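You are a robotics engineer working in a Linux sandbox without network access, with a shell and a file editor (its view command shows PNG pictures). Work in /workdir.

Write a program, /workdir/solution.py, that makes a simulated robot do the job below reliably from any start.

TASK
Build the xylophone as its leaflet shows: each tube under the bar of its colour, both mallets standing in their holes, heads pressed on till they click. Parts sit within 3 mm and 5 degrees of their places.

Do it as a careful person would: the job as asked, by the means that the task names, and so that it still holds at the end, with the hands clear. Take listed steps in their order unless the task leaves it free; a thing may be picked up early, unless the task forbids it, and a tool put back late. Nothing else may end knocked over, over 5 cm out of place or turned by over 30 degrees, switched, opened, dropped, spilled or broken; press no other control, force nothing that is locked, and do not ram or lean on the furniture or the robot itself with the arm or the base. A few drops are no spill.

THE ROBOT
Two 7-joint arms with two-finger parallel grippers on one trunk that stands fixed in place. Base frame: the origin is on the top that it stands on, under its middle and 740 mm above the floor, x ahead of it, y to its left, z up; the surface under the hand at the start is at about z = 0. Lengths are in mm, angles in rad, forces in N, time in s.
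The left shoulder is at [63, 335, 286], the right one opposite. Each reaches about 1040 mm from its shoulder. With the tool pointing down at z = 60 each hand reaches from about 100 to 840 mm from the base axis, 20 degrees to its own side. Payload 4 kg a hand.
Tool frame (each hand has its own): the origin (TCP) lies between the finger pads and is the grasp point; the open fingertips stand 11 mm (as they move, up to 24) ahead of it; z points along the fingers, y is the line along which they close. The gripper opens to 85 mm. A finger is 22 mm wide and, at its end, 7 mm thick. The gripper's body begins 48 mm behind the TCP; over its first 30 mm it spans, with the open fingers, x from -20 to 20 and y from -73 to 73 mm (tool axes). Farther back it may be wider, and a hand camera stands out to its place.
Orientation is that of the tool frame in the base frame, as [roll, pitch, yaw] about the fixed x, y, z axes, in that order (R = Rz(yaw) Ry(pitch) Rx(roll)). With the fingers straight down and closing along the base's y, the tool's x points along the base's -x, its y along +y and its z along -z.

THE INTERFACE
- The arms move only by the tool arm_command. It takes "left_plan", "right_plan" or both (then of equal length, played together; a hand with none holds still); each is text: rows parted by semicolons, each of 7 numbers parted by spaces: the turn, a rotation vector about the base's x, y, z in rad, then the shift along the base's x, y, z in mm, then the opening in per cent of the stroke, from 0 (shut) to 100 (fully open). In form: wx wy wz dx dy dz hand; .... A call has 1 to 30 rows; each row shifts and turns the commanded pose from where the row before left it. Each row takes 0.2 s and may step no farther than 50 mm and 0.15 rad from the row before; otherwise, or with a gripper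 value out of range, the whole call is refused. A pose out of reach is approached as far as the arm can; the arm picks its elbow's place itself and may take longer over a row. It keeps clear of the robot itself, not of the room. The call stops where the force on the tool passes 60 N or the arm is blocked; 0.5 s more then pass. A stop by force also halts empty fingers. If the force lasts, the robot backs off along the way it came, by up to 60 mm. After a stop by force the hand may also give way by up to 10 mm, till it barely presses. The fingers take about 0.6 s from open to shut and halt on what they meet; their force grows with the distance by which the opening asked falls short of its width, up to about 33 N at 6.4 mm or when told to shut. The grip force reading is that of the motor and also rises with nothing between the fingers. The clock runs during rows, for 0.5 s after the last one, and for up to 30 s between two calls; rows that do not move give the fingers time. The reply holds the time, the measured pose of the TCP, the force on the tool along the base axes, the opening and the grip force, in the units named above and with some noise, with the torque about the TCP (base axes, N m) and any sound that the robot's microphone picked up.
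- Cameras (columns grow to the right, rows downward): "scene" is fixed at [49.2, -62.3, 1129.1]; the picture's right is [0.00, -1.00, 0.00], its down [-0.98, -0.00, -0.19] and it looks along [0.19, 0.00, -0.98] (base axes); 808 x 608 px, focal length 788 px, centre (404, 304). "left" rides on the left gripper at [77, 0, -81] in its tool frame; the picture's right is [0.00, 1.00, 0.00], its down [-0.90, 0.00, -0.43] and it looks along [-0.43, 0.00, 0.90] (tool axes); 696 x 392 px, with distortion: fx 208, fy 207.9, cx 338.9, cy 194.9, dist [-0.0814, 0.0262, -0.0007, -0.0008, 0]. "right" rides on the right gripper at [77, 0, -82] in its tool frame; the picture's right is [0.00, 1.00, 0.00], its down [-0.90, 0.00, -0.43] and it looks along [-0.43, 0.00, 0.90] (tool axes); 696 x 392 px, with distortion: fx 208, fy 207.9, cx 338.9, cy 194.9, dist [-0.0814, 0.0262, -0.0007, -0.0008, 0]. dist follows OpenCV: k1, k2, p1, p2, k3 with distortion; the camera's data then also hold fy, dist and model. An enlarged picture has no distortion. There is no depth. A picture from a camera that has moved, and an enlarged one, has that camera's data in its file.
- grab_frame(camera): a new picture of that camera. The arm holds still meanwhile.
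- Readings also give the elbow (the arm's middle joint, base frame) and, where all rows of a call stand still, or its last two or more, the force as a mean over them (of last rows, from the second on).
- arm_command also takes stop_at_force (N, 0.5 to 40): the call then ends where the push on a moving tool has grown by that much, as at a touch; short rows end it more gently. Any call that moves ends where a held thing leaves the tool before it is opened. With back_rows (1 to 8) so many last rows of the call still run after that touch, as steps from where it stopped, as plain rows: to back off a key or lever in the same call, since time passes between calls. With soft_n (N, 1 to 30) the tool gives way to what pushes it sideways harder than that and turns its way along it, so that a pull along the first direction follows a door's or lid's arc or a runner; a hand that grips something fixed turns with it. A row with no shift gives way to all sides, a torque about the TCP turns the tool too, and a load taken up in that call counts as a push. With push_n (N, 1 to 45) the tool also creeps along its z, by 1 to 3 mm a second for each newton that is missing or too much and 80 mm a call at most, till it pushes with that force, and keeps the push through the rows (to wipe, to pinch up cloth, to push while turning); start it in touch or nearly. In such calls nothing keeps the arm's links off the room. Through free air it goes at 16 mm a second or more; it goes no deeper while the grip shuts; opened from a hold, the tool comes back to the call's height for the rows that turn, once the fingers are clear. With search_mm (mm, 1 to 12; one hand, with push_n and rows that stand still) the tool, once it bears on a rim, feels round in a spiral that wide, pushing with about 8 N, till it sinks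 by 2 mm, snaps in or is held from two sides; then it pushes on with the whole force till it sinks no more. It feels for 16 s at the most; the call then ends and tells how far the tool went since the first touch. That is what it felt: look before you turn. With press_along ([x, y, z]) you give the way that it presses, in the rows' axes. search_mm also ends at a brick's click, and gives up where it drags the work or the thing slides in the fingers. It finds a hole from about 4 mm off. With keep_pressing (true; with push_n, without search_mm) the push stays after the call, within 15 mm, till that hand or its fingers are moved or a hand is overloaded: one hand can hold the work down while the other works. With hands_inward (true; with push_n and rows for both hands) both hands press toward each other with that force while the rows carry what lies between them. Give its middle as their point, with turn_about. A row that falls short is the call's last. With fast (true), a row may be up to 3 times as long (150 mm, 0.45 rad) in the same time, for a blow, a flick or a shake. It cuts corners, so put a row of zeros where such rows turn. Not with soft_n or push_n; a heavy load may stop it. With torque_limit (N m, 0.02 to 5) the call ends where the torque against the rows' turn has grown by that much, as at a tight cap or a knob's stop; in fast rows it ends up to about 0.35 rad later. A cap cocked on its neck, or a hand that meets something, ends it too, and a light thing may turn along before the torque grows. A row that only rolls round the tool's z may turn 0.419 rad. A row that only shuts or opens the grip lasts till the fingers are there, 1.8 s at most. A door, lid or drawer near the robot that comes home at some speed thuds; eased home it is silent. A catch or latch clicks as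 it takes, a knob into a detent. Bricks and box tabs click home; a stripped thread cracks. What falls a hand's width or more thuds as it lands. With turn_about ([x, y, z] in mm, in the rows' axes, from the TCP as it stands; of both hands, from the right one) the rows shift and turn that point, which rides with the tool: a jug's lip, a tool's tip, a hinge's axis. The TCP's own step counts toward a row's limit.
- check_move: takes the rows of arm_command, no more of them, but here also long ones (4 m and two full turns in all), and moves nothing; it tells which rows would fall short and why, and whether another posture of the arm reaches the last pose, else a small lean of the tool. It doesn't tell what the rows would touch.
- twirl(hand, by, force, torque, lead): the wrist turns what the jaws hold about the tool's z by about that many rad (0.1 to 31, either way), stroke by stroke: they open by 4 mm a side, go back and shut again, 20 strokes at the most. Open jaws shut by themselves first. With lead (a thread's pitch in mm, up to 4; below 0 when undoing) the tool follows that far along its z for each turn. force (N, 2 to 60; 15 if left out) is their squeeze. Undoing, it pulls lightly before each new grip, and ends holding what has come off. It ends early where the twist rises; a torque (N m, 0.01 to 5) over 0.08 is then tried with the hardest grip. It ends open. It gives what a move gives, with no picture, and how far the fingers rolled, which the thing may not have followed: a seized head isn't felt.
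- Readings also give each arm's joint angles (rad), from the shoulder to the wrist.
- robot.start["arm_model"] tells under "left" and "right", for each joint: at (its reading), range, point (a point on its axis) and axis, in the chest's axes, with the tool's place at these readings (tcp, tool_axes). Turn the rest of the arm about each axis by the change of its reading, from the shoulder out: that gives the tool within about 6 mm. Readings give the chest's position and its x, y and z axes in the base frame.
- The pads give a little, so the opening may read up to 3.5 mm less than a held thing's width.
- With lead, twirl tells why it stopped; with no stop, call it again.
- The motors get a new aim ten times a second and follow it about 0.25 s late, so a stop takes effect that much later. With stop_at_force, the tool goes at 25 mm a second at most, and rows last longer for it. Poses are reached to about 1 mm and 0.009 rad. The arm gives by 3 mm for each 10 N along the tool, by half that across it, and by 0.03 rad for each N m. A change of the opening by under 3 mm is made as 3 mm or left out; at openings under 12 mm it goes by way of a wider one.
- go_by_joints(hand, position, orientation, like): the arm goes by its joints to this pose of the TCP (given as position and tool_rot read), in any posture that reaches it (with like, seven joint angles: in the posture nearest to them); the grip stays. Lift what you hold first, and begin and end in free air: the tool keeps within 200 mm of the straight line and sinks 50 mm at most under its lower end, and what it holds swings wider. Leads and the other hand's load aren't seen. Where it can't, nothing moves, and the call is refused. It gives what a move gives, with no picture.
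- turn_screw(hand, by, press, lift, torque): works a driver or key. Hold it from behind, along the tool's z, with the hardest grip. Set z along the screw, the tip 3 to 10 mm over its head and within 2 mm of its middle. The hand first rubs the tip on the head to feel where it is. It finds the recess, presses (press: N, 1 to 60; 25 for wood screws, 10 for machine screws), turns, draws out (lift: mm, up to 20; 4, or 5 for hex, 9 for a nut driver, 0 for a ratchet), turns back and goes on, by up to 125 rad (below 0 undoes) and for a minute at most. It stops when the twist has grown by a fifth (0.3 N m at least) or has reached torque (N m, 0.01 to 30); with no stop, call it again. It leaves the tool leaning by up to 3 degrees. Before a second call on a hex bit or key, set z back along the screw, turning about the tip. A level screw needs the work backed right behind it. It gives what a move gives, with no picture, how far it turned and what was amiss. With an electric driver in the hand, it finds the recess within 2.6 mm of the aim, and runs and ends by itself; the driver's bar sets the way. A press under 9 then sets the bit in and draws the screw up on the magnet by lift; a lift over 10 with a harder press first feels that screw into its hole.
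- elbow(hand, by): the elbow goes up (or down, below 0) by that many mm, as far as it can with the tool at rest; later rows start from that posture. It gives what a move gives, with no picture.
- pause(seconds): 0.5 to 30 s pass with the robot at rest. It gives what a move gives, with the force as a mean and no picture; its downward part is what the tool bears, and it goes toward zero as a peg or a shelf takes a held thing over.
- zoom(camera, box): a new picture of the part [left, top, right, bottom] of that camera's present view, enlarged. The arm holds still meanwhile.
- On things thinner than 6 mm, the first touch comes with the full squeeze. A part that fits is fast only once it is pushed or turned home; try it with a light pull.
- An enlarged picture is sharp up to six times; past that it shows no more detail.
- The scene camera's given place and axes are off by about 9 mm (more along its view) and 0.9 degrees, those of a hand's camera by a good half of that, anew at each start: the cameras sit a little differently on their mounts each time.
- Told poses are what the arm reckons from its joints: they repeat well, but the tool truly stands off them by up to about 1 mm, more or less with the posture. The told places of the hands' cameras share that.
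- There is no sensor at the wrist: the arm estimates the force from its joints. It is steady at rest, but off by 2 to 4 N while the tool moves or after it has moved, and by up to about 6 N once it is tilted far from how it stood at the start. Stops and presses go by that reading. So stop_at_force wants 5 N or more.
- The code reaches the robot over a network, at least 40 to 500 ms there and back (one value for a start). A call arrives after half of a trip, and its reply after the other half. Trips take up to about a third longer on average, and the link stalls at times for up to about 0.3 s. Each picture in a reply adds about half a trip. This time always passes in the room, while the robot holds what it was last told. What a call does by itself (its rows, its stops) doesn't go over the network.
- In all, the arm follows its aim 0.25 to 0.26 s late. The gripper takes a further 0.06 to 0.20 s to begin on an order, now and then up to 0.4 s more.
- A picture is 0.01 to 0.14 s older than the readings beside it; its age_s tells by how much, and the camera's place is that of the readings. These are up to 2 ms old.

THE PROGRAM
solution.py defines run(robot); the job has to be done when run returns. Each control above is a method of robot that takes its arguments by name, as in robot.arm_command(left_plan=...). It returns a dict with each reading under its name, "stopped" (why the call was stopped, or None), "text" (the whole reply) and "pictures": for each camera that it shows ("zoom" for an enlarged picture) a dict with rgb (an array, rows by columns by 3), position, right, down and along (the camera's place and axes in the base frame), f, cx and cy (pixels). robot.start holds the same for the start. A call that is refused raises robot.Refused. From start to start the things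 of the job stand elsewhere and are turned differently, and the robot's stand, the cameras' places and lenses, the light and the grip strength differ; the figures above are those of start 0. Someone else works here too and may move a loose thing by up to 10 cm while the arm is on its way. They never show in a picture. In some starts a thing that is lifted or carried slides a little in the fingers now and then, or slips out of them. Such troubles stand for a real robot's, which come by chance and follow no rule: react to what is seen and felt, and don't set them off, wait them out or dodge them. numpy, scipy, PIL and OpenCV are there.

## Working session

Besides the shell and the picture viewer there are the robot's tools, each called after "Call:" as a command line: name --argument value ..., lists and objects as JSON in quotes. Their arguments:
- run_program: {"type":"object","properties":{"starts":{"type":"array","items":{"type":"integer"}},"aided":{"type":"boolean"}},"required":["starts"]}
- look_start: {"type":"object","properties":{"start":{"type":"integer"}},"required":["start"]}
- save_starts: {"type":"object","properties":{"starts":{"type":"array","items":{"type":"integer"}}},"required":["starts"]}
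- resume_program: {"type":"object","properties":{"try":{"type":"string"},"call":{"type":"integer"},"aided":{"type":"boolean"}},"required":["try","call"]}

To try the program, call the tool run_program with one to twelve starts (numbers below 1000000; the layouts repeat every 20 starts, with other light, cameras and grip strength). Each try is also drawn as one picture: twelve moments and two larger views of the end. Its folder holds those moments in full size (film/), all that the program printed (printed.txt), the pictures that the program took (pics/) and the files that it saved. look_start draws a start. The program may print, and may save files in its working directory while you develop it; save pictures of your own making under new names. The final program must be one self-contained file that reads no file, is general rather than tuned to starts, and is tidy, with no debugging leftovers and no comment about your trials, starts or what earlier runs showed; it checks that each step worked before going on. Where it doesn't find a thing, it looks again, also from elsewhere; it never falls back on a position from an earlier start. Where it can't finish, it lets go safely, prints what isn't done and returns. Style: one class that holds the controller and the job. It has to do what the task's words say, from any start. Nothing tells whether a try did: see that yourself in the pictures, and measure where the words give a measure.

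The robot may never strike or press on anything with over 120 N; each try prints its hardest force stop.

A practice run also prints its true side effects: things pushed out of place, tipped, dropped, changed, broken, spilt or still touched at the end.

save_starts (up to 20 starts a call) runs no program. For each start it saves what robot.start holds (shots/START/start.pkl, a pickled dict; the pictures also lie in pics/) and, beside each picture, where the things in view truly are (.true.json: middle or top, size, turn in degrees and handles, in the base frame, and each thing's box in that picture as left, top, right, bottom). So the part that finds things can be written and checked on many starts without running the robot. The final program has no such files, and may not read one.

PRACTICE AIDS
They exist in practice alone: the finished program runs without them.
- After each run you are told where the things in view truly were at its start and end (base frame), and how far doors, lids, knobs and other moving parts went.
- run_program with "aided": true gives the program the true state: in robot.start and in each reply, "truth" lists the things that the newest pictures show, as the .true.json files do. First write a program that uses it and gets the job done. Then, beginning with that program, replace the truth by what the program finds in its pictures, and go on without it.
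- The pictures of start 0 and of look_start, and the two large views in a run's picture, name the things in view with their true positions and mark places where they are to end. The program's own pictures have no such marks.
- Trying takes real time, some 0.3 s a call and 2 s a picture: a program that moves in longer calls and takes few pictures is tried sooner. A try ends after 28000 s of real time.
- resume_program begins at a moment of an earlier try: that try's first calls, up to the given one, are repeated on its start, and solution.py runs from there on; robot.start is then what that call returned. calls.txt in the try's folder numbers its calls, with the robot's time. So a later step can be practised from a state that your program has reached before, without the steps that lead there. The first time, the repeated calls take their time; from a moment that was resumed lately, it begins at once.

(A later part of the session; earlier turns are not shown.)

View /workdir/v/ends38.jpg

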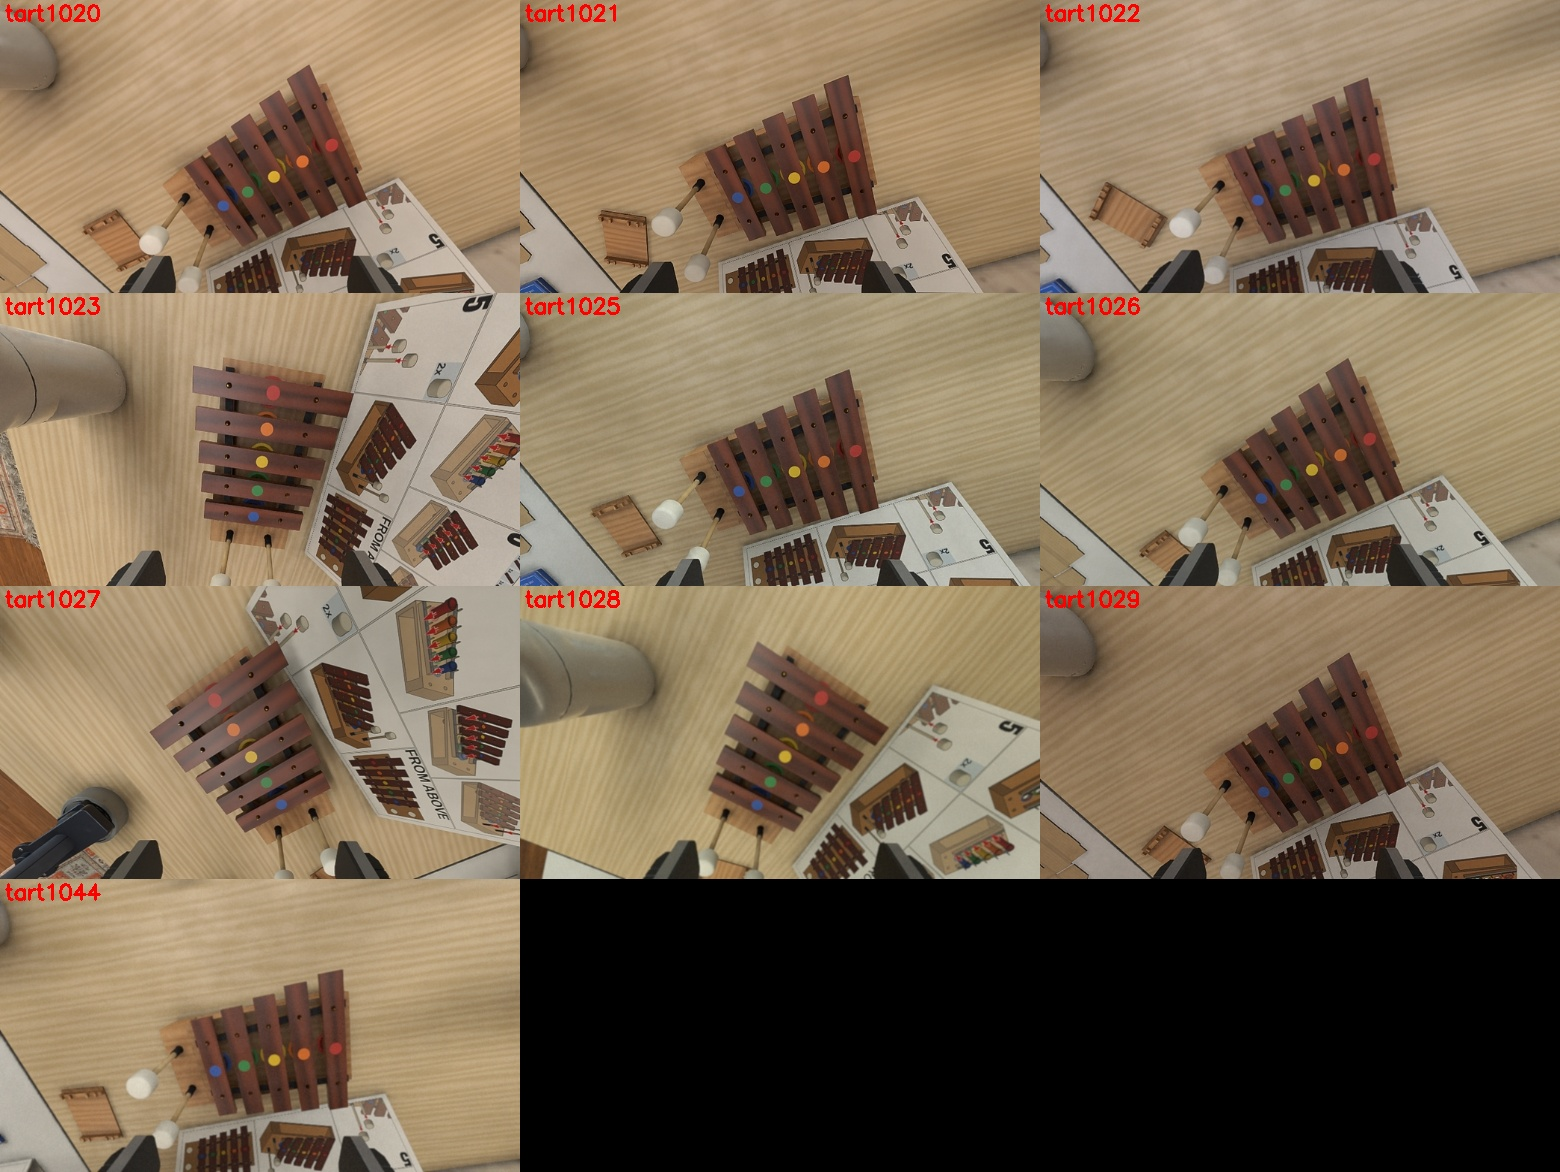

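```bash
cd /workdir && cat > mont.py <<'EOF'
import sys,glob,cv2,numpy as np,os
run,a,b=sys.argv[1],int(sys.argv[2]),int(sys.argv[3])
fs=[f for f in sorted(glob.glob(f'runs/{run}/pics/*.png')) if a<=int(os.path.basename(f).split('_')[0])<=b]
ims=[]
for f in fs[:20]:
    im=cv2.imread(f);s=min(390/im.shape[1],260/im.shape[0]);im=cv2.resize(im,None,fx=s,fy=s)
    c=np.zeros((260,390,3),np.uint8);c[:im.shape[0],:im.shape[1]]=im
    cv2.putText(c,os.path.basename(f),(4,18),0,.6,(0,0,255),2);ims.append(c)
while len(ims)%4: ims.append(ims[0]*0)
cv2.imwrite(sys.argv[4],np.vstack([np.hstack(ims[i:i+4]) for i in range(0,len(ims),4)]))
print(len(fs))
EOF
python mont.py 038_start1023 435 512 v/m1.jpg; ls runs/038_start1020/pics/*.png | xargs -n1 basename | tr '\n' ' '; grep -n "no room" -B22 -A14 src/f_job.py
```

```text
19
000_left.png 000_right.png 000_scene.png 011_zoom.png 014_zoom.png 018_zoom.png 021_zoom.png 028_zoom.png 032_zoom.png 035_zoom.png 039_zoom.png 043_zoom.png 047_zoom.png 051_zoom.png 060_zoom.png 064_zoom.png 068_zoom.png 072_zoom.png 074_zoom.png 077_zoom.png 082_zoom.png 085_zoom.png 093_zoom.png 097_zoom.png 099_zoom.png 101_zoom.png 107_zoom.png 109_zoom.png 117_zoom.png 121_zoom.png 123_zoom.png 125_zoom.png 131_zoom.png 133_zoom.png 141_zoom.png 144_zoom.png 146_zoom.png 149_zoom.png 154_zoom.png 156_zoom.png 164_zoom.png 168_zoom.png 170_zoom.png 172_zoom.png 178_zoom.png 180_zoom.png 187_zoom.png 191_zoom.png 193_zoom.png 195_zoom.png 201_zoom.png 212_zoom.png 215_zoom.png 217_zoom.png 219_zoom.png 225_zoom.png 227_zoom.png 231_zoom.png 235_zoom.png 239_zoom.png 241_zoom.png 243_zoom.png 248_zoom.png 250_zoom.png 258_zoom.png 262_zoom.png 265_zoom.png 268_zoom.png 270_zoom.png 275_zoom.png 277_zoom.png 282_zoom.png 286_zoom.png 290_zoom.png 292_zoom.png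 294_zoom.png 299_zoom.png 301_zoom.png 305_zoom.png 310_zoom.png 313_zoom.png 315_zoom.png 317_zoom.png 325_zoom.png 328_zoom.png 332_zoom.png 336_zoom.png 338_zoom.png 340_zoom.png 345_zoom.png 347_zoom.png 351_zoom.png 355_zoom.png 366_zoom.png 368_zoom.png 370_zoom.png 380_zoom.png 382_zoom.png 391_zoom.png 398_zoom.png 400_zoom.png 402_zoom.png 412_zoom.png 414_zoom.png 422_zoom.png 427_zoom.png 429_zoom.png 431_zoom.png 436_zoom.png 438_zoom.png 450_zoom.png 453_zoom.png 455_zoom.png 457_zoom.png 462_zoom.png 464_zoom.png 476_zoom.png 479_zoom.png 482_zoom.png 486_zoom.png 771-        """Open the fingers and draw the hand up."""
772-        self.held = None
773-        self.set_opening(gap)
774-        self.move(drawn_back(self.tool(), 25), stride=10)
775-        self.move(raised(self.tool(), 70), stride=30)
776-
777-    def measure_grip(self, view):
778-        """Find how the part sits between the fingers, in case it has slid."""
779-        axes = view.tool @ pose((finger_tip(self.held.width) - 6) * UP)
780-        guess = view.tool @ inverse(self.held.pose)
781-        score, placed = best_of(slides(view, self.held.part.model, guess, axes))
782-        if score < 0.22:
783-            raise RuntimeError(f"the {self.held.part.name} is not seen between the fingers")
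784-        self.held.pose = inverse(placed) @ view.tool
785-
786-    # ------------------------------------------------------------ seating
787-
788-    def carry(self, part, goals, height):
789-        """Bring the held part over the best of its goals."""
790-        ways = self.ways_to_leave(part, self.held, self.maps(part), goals)
791-        leave = cheapest(self.arms[self.hand], ways, height, len(ways))
792-        if not leave:
793:            raise RuntimeError(f"there is no room to set the {part.name} down")
794-        self.trying = Record(hand=self.hand, tool=leave.tool)
795-        self.travel(raised(leave.tool, height))
796-        return leave
797-
798-    def aim(self, part, spin, wary):
799-        """Look at the held part and its seat: the tool's poses at the seat's mouth and in it.
800-
801-        A wary look takes a seat that it does not see as a sign that the frame has been moved.
802-        """
803-        placed = self.tool() @ inverse(self.held.pose)
804-        body = circle(15, 40 * UP) if part in self.sticks else part.model.solids[0].points
805-        view = self.photo(np.vstack([apply(placed, body), circle(15, placed[:3, 3]),
806-                                     circle(35, self.seat(part)[:3, 3] + part.depth * UP)]))
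807-        self.measure_grip(view)
```

View /workdir/v/m1.jpg

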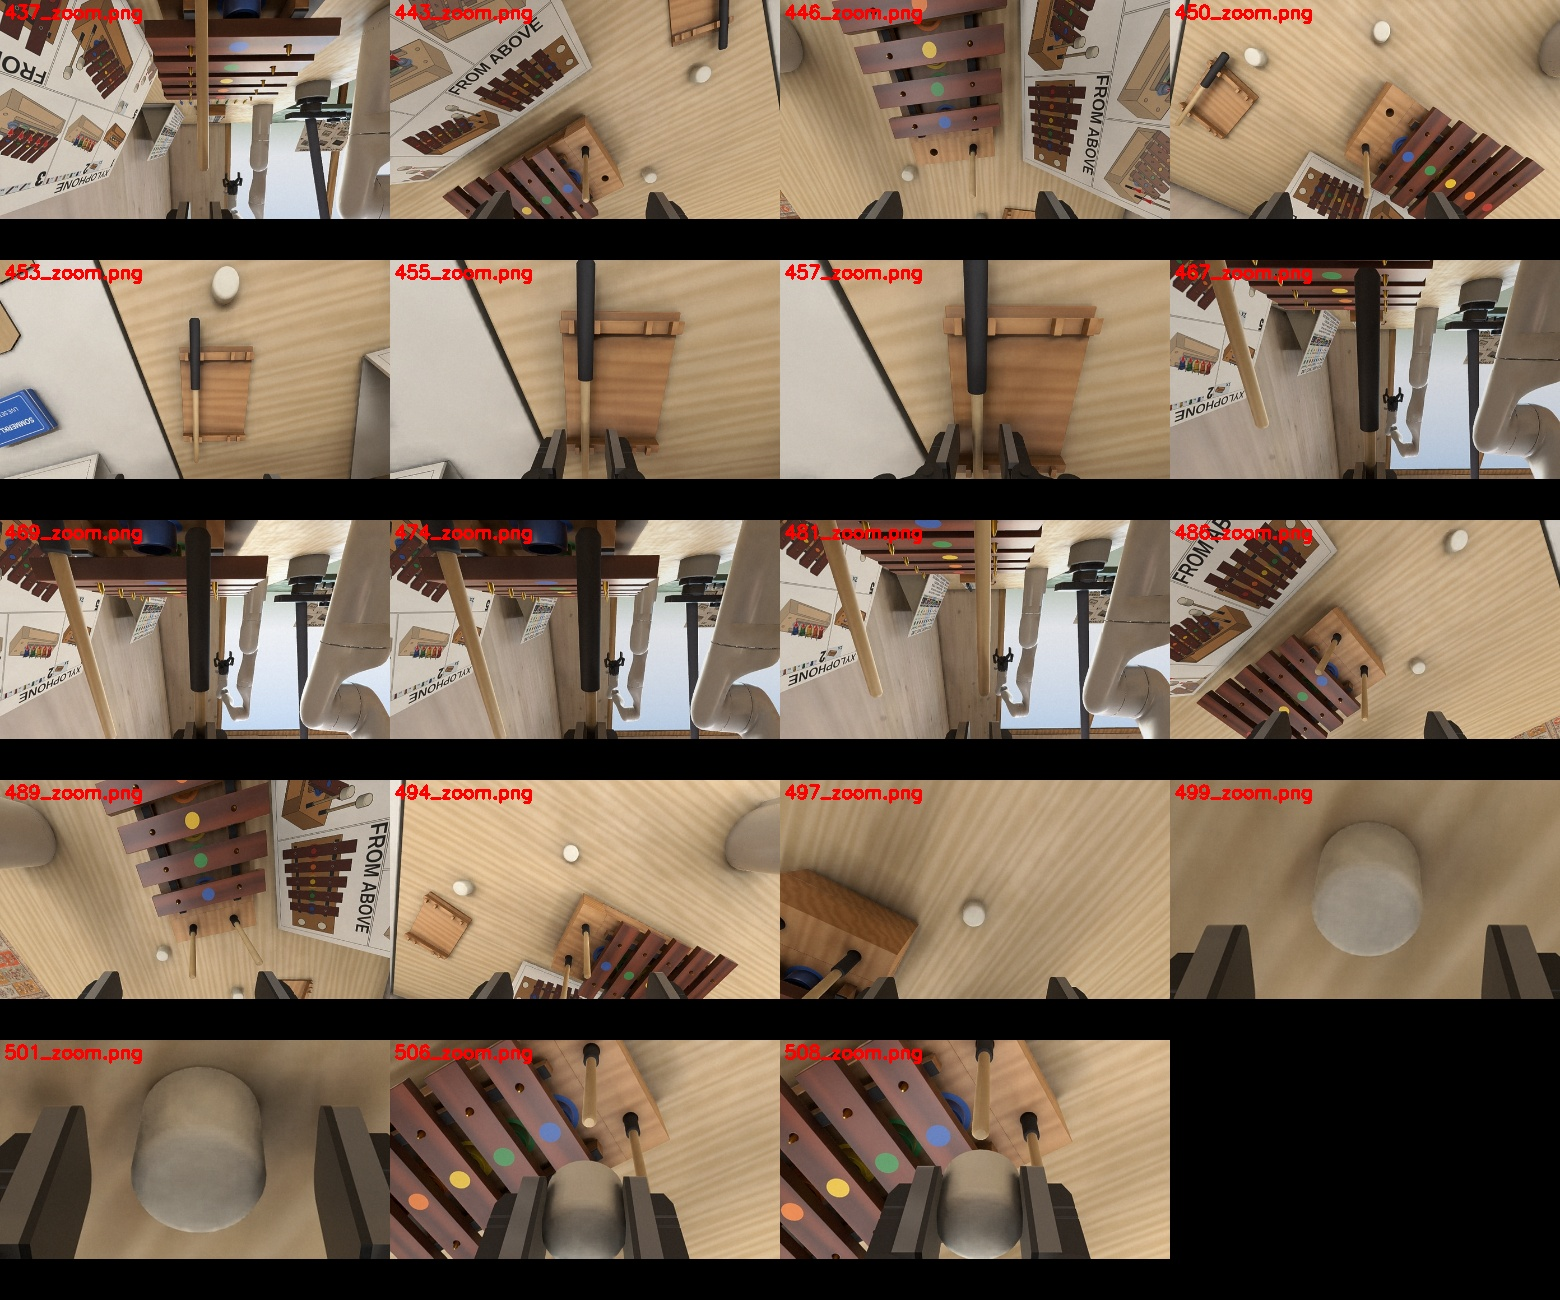

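```bash
cd /workdir && python mont.py 038_start1020 185 243 v/m1.jpg; sed -n 165,215p runs/038_start1020/calls.txt | tr '\n' ';'; grep -n "def work" -A75 src/f_job.py | head -130
```

```text
16
165 280.5 s arm_command;166 280.6 s zoom;167 281.9 s arm_command;168 283.2 s arm_command;169 283.4 s check_move;170 290.0 s arm_command;171 290.1 s zoom;172 291.1 s check_move;173 298.0 s arm_command;174 300.1 s arm_command;175 302.9 s arm_command;176 303.9 s arm_command;177 305.3 s arm_command;178 306.6 s arm_command;179 308.2 s check_move;180 311.9 s arm_command;181 312.2 s zoom;182 314.2 s check_move;183 315.8 s arm_command;184 315.9 s zoom;185 318.3 s arm_command;186 318.4 s zoom;187 320.7 s arm_command;188 320.7 s zoom;189 321.8 s arm_command;190 323.2 s arm_command;191 323.4 s check_move;192 326.4 s arm_command;193 326.4 s zoom;194 328.0 s arm_command;195 328.1 s zoom;196 329.4 s arm_command;197 331.2 s arm_command;198 332.4 s arm_command;199 332.5 s zoom;200 333.6 s arm_command;201 335.0 s arm_command;202 336.4 s arm_command;203 336.5 s zoom;204 340.1 s check_move;205 344.3 s arm_command;206 344.3 s zoom;207 346.7 s arm_command;208 346.8 s zoom;209 349.1 s arm_command;210 349.2 s zoom;211 351.0 s arm_command;212 352.4 s arm_command;213 352.5 s check_move;214 356.3 s arm_command;215 356.4 s zoom;
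```

View /workdir/v/m1.jpg

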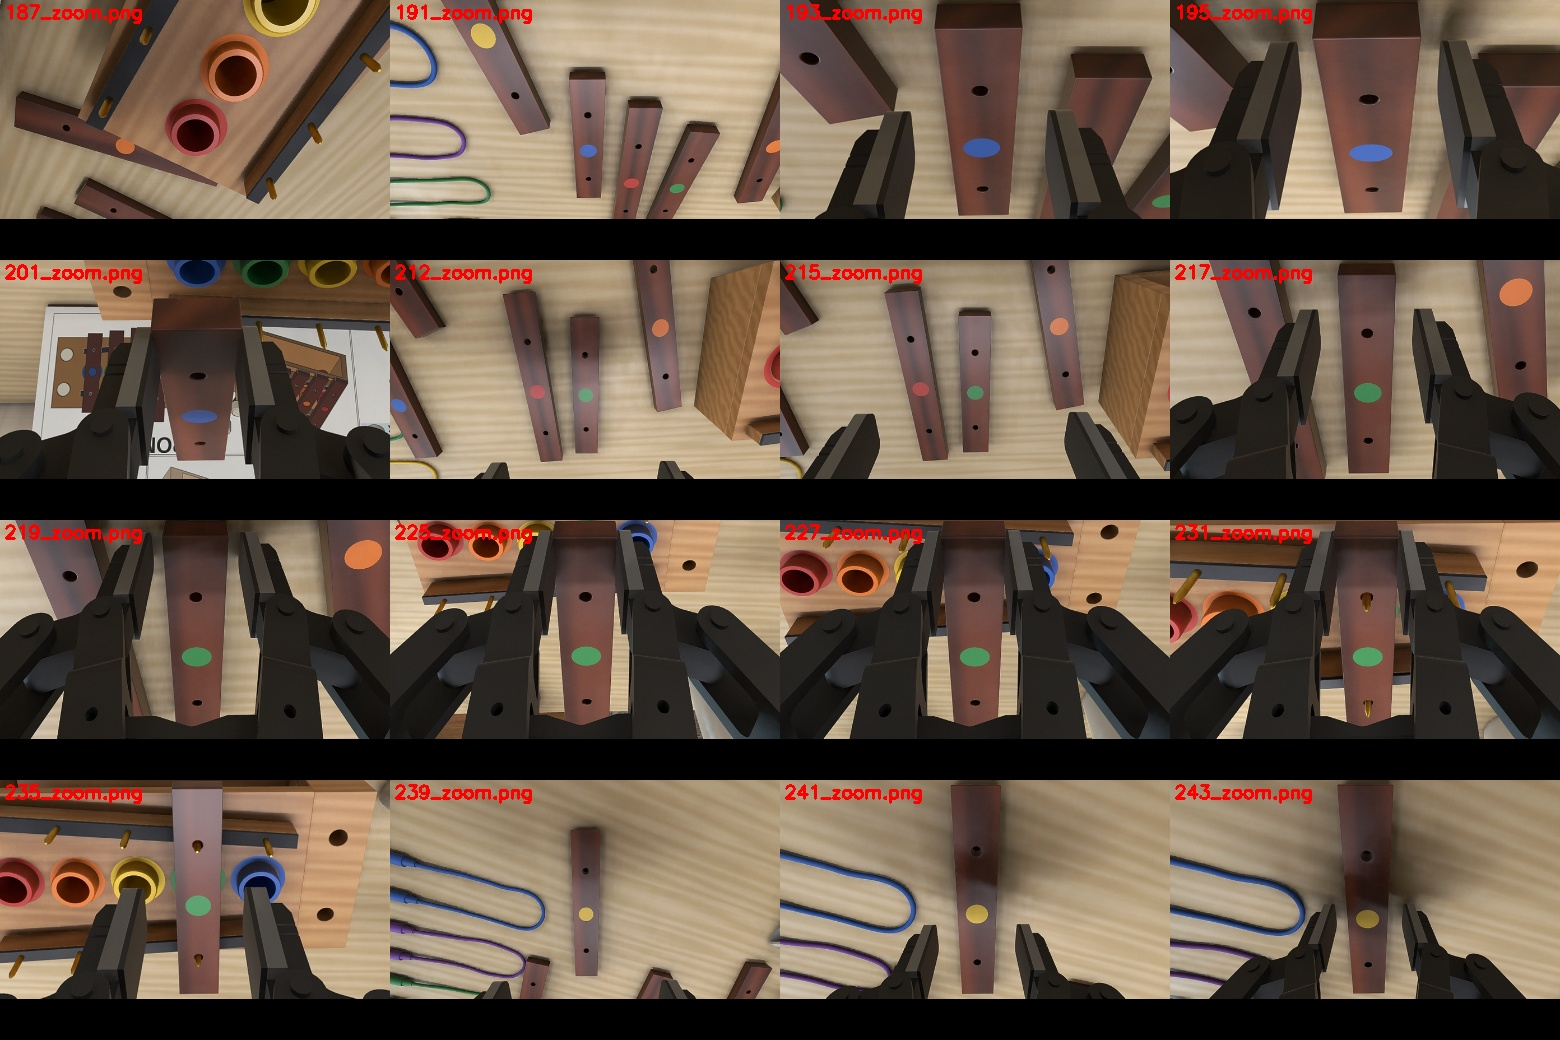

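```bash
cd /workdir && cmp solution.py runs/038_start1044/solution.py && cmp solution.py runs/037_start1010/solution.py && echo same; python -m py_compile solution.py && echo compiles; grep -n "^class \|^def run" solution.py; grep -n "print(" solution.py; grep -n -i -E "trial|start [0-9]|earlier run|debug|todo|truth|open\(|np\.load|imread" solution.py; head -9 solution.py; tail -32 solution.py; cat runs/03[78]_*/printed.txt | sort | uniq -c
```

```text
same
compiles
1135:class XylophoneBuilder:
2143:def run(robot):
2118:            print(f"Setback: {trouble}.")
2130:        print(f"Not in place: {', '.join(missing)}." if missing else "The xylophone is built.")
985:            trial = Record(camera=view.camera @ pose(state[3:6], state[:3]), focal=view.focal,
988:            gap = (project(trial, world) - target)[kept]
"""Builds the xylophone of the leaflet: tubes, bars, mallet sticks, mallet heads.

Each thing has a model of convex solids and flat outlines. The same models serve to find the
things in the hand cameras' pictures, to measure a part between the fingers, and to draw the
height map on which grips and ways are checked. A step that goes wrong raises RuntimeError;
the job then looks again and plans anew from what it sees.

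Lengths are in mm, forces in N and angles in rad, and a pose is a 4 x 4 matrix.
"""
    def attempt(self, action, *arguments):
        """Do something; False, with a word on why, if it went wrong."""
        try:
            action(*arguments)
        except (RuntimeError, ValueError, cv2.error, self.robot.Refused) as trouble:
            print(f"Setback: {trouble}.")
            return False
        return True

    def withdraw(self):
        """Set down what is still held, take the hand out of the way and tell how the job stands."""
        if self.held:
            self.attempt(self.set_aside, self.held.part)
        if self.held:
            self.attempt(self.put_down)
        self.attempt(self.travel, self.parking())
        missing = [part.name for part in self.parts if not part.seated]
        print(f"Not in place: {', '.join(missing)}." if missing else "The xylophone is built.")

    def build(self):
        """Work until a last look shows the whole, or until one part has had too many setbacks."""
        ready = any(self.attempt(self.unfold) and self.attempt(self.look_around) for _ in range(2))
        while ready and not self.reviewed and all(part.setbacks < SETBACKS for part in self.parts):
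            if not self.attempt(self.advance, self.due()):
                self.part.setbacks += 1
                if self.trying and self.part.pose is not None:
                    self.part.failures.append(self.trying)
        self.withdraw()


def run(robot):
    XylophoneBuilder(robot).build()
      1 Setback: the blue bar slipped out.
      1 Setback: the first head is not where it was.
      1 Setback: the first stick does not sit.
      1 Setback: the green bar is not where it was.
      1 Setback: the red bar slipped out.
      1 Setback: the second head is not where it was.
      1 Setback: the second stick does not sit.
      1 Setback: the yellow bar is not where it was.
      1 Setback: the yellow bar slipped out.
      1 Setback: the yellow tube is not where it was.
      1 Setback: there is no room to set the blue bar down.
     21 The xylophone is built.
```

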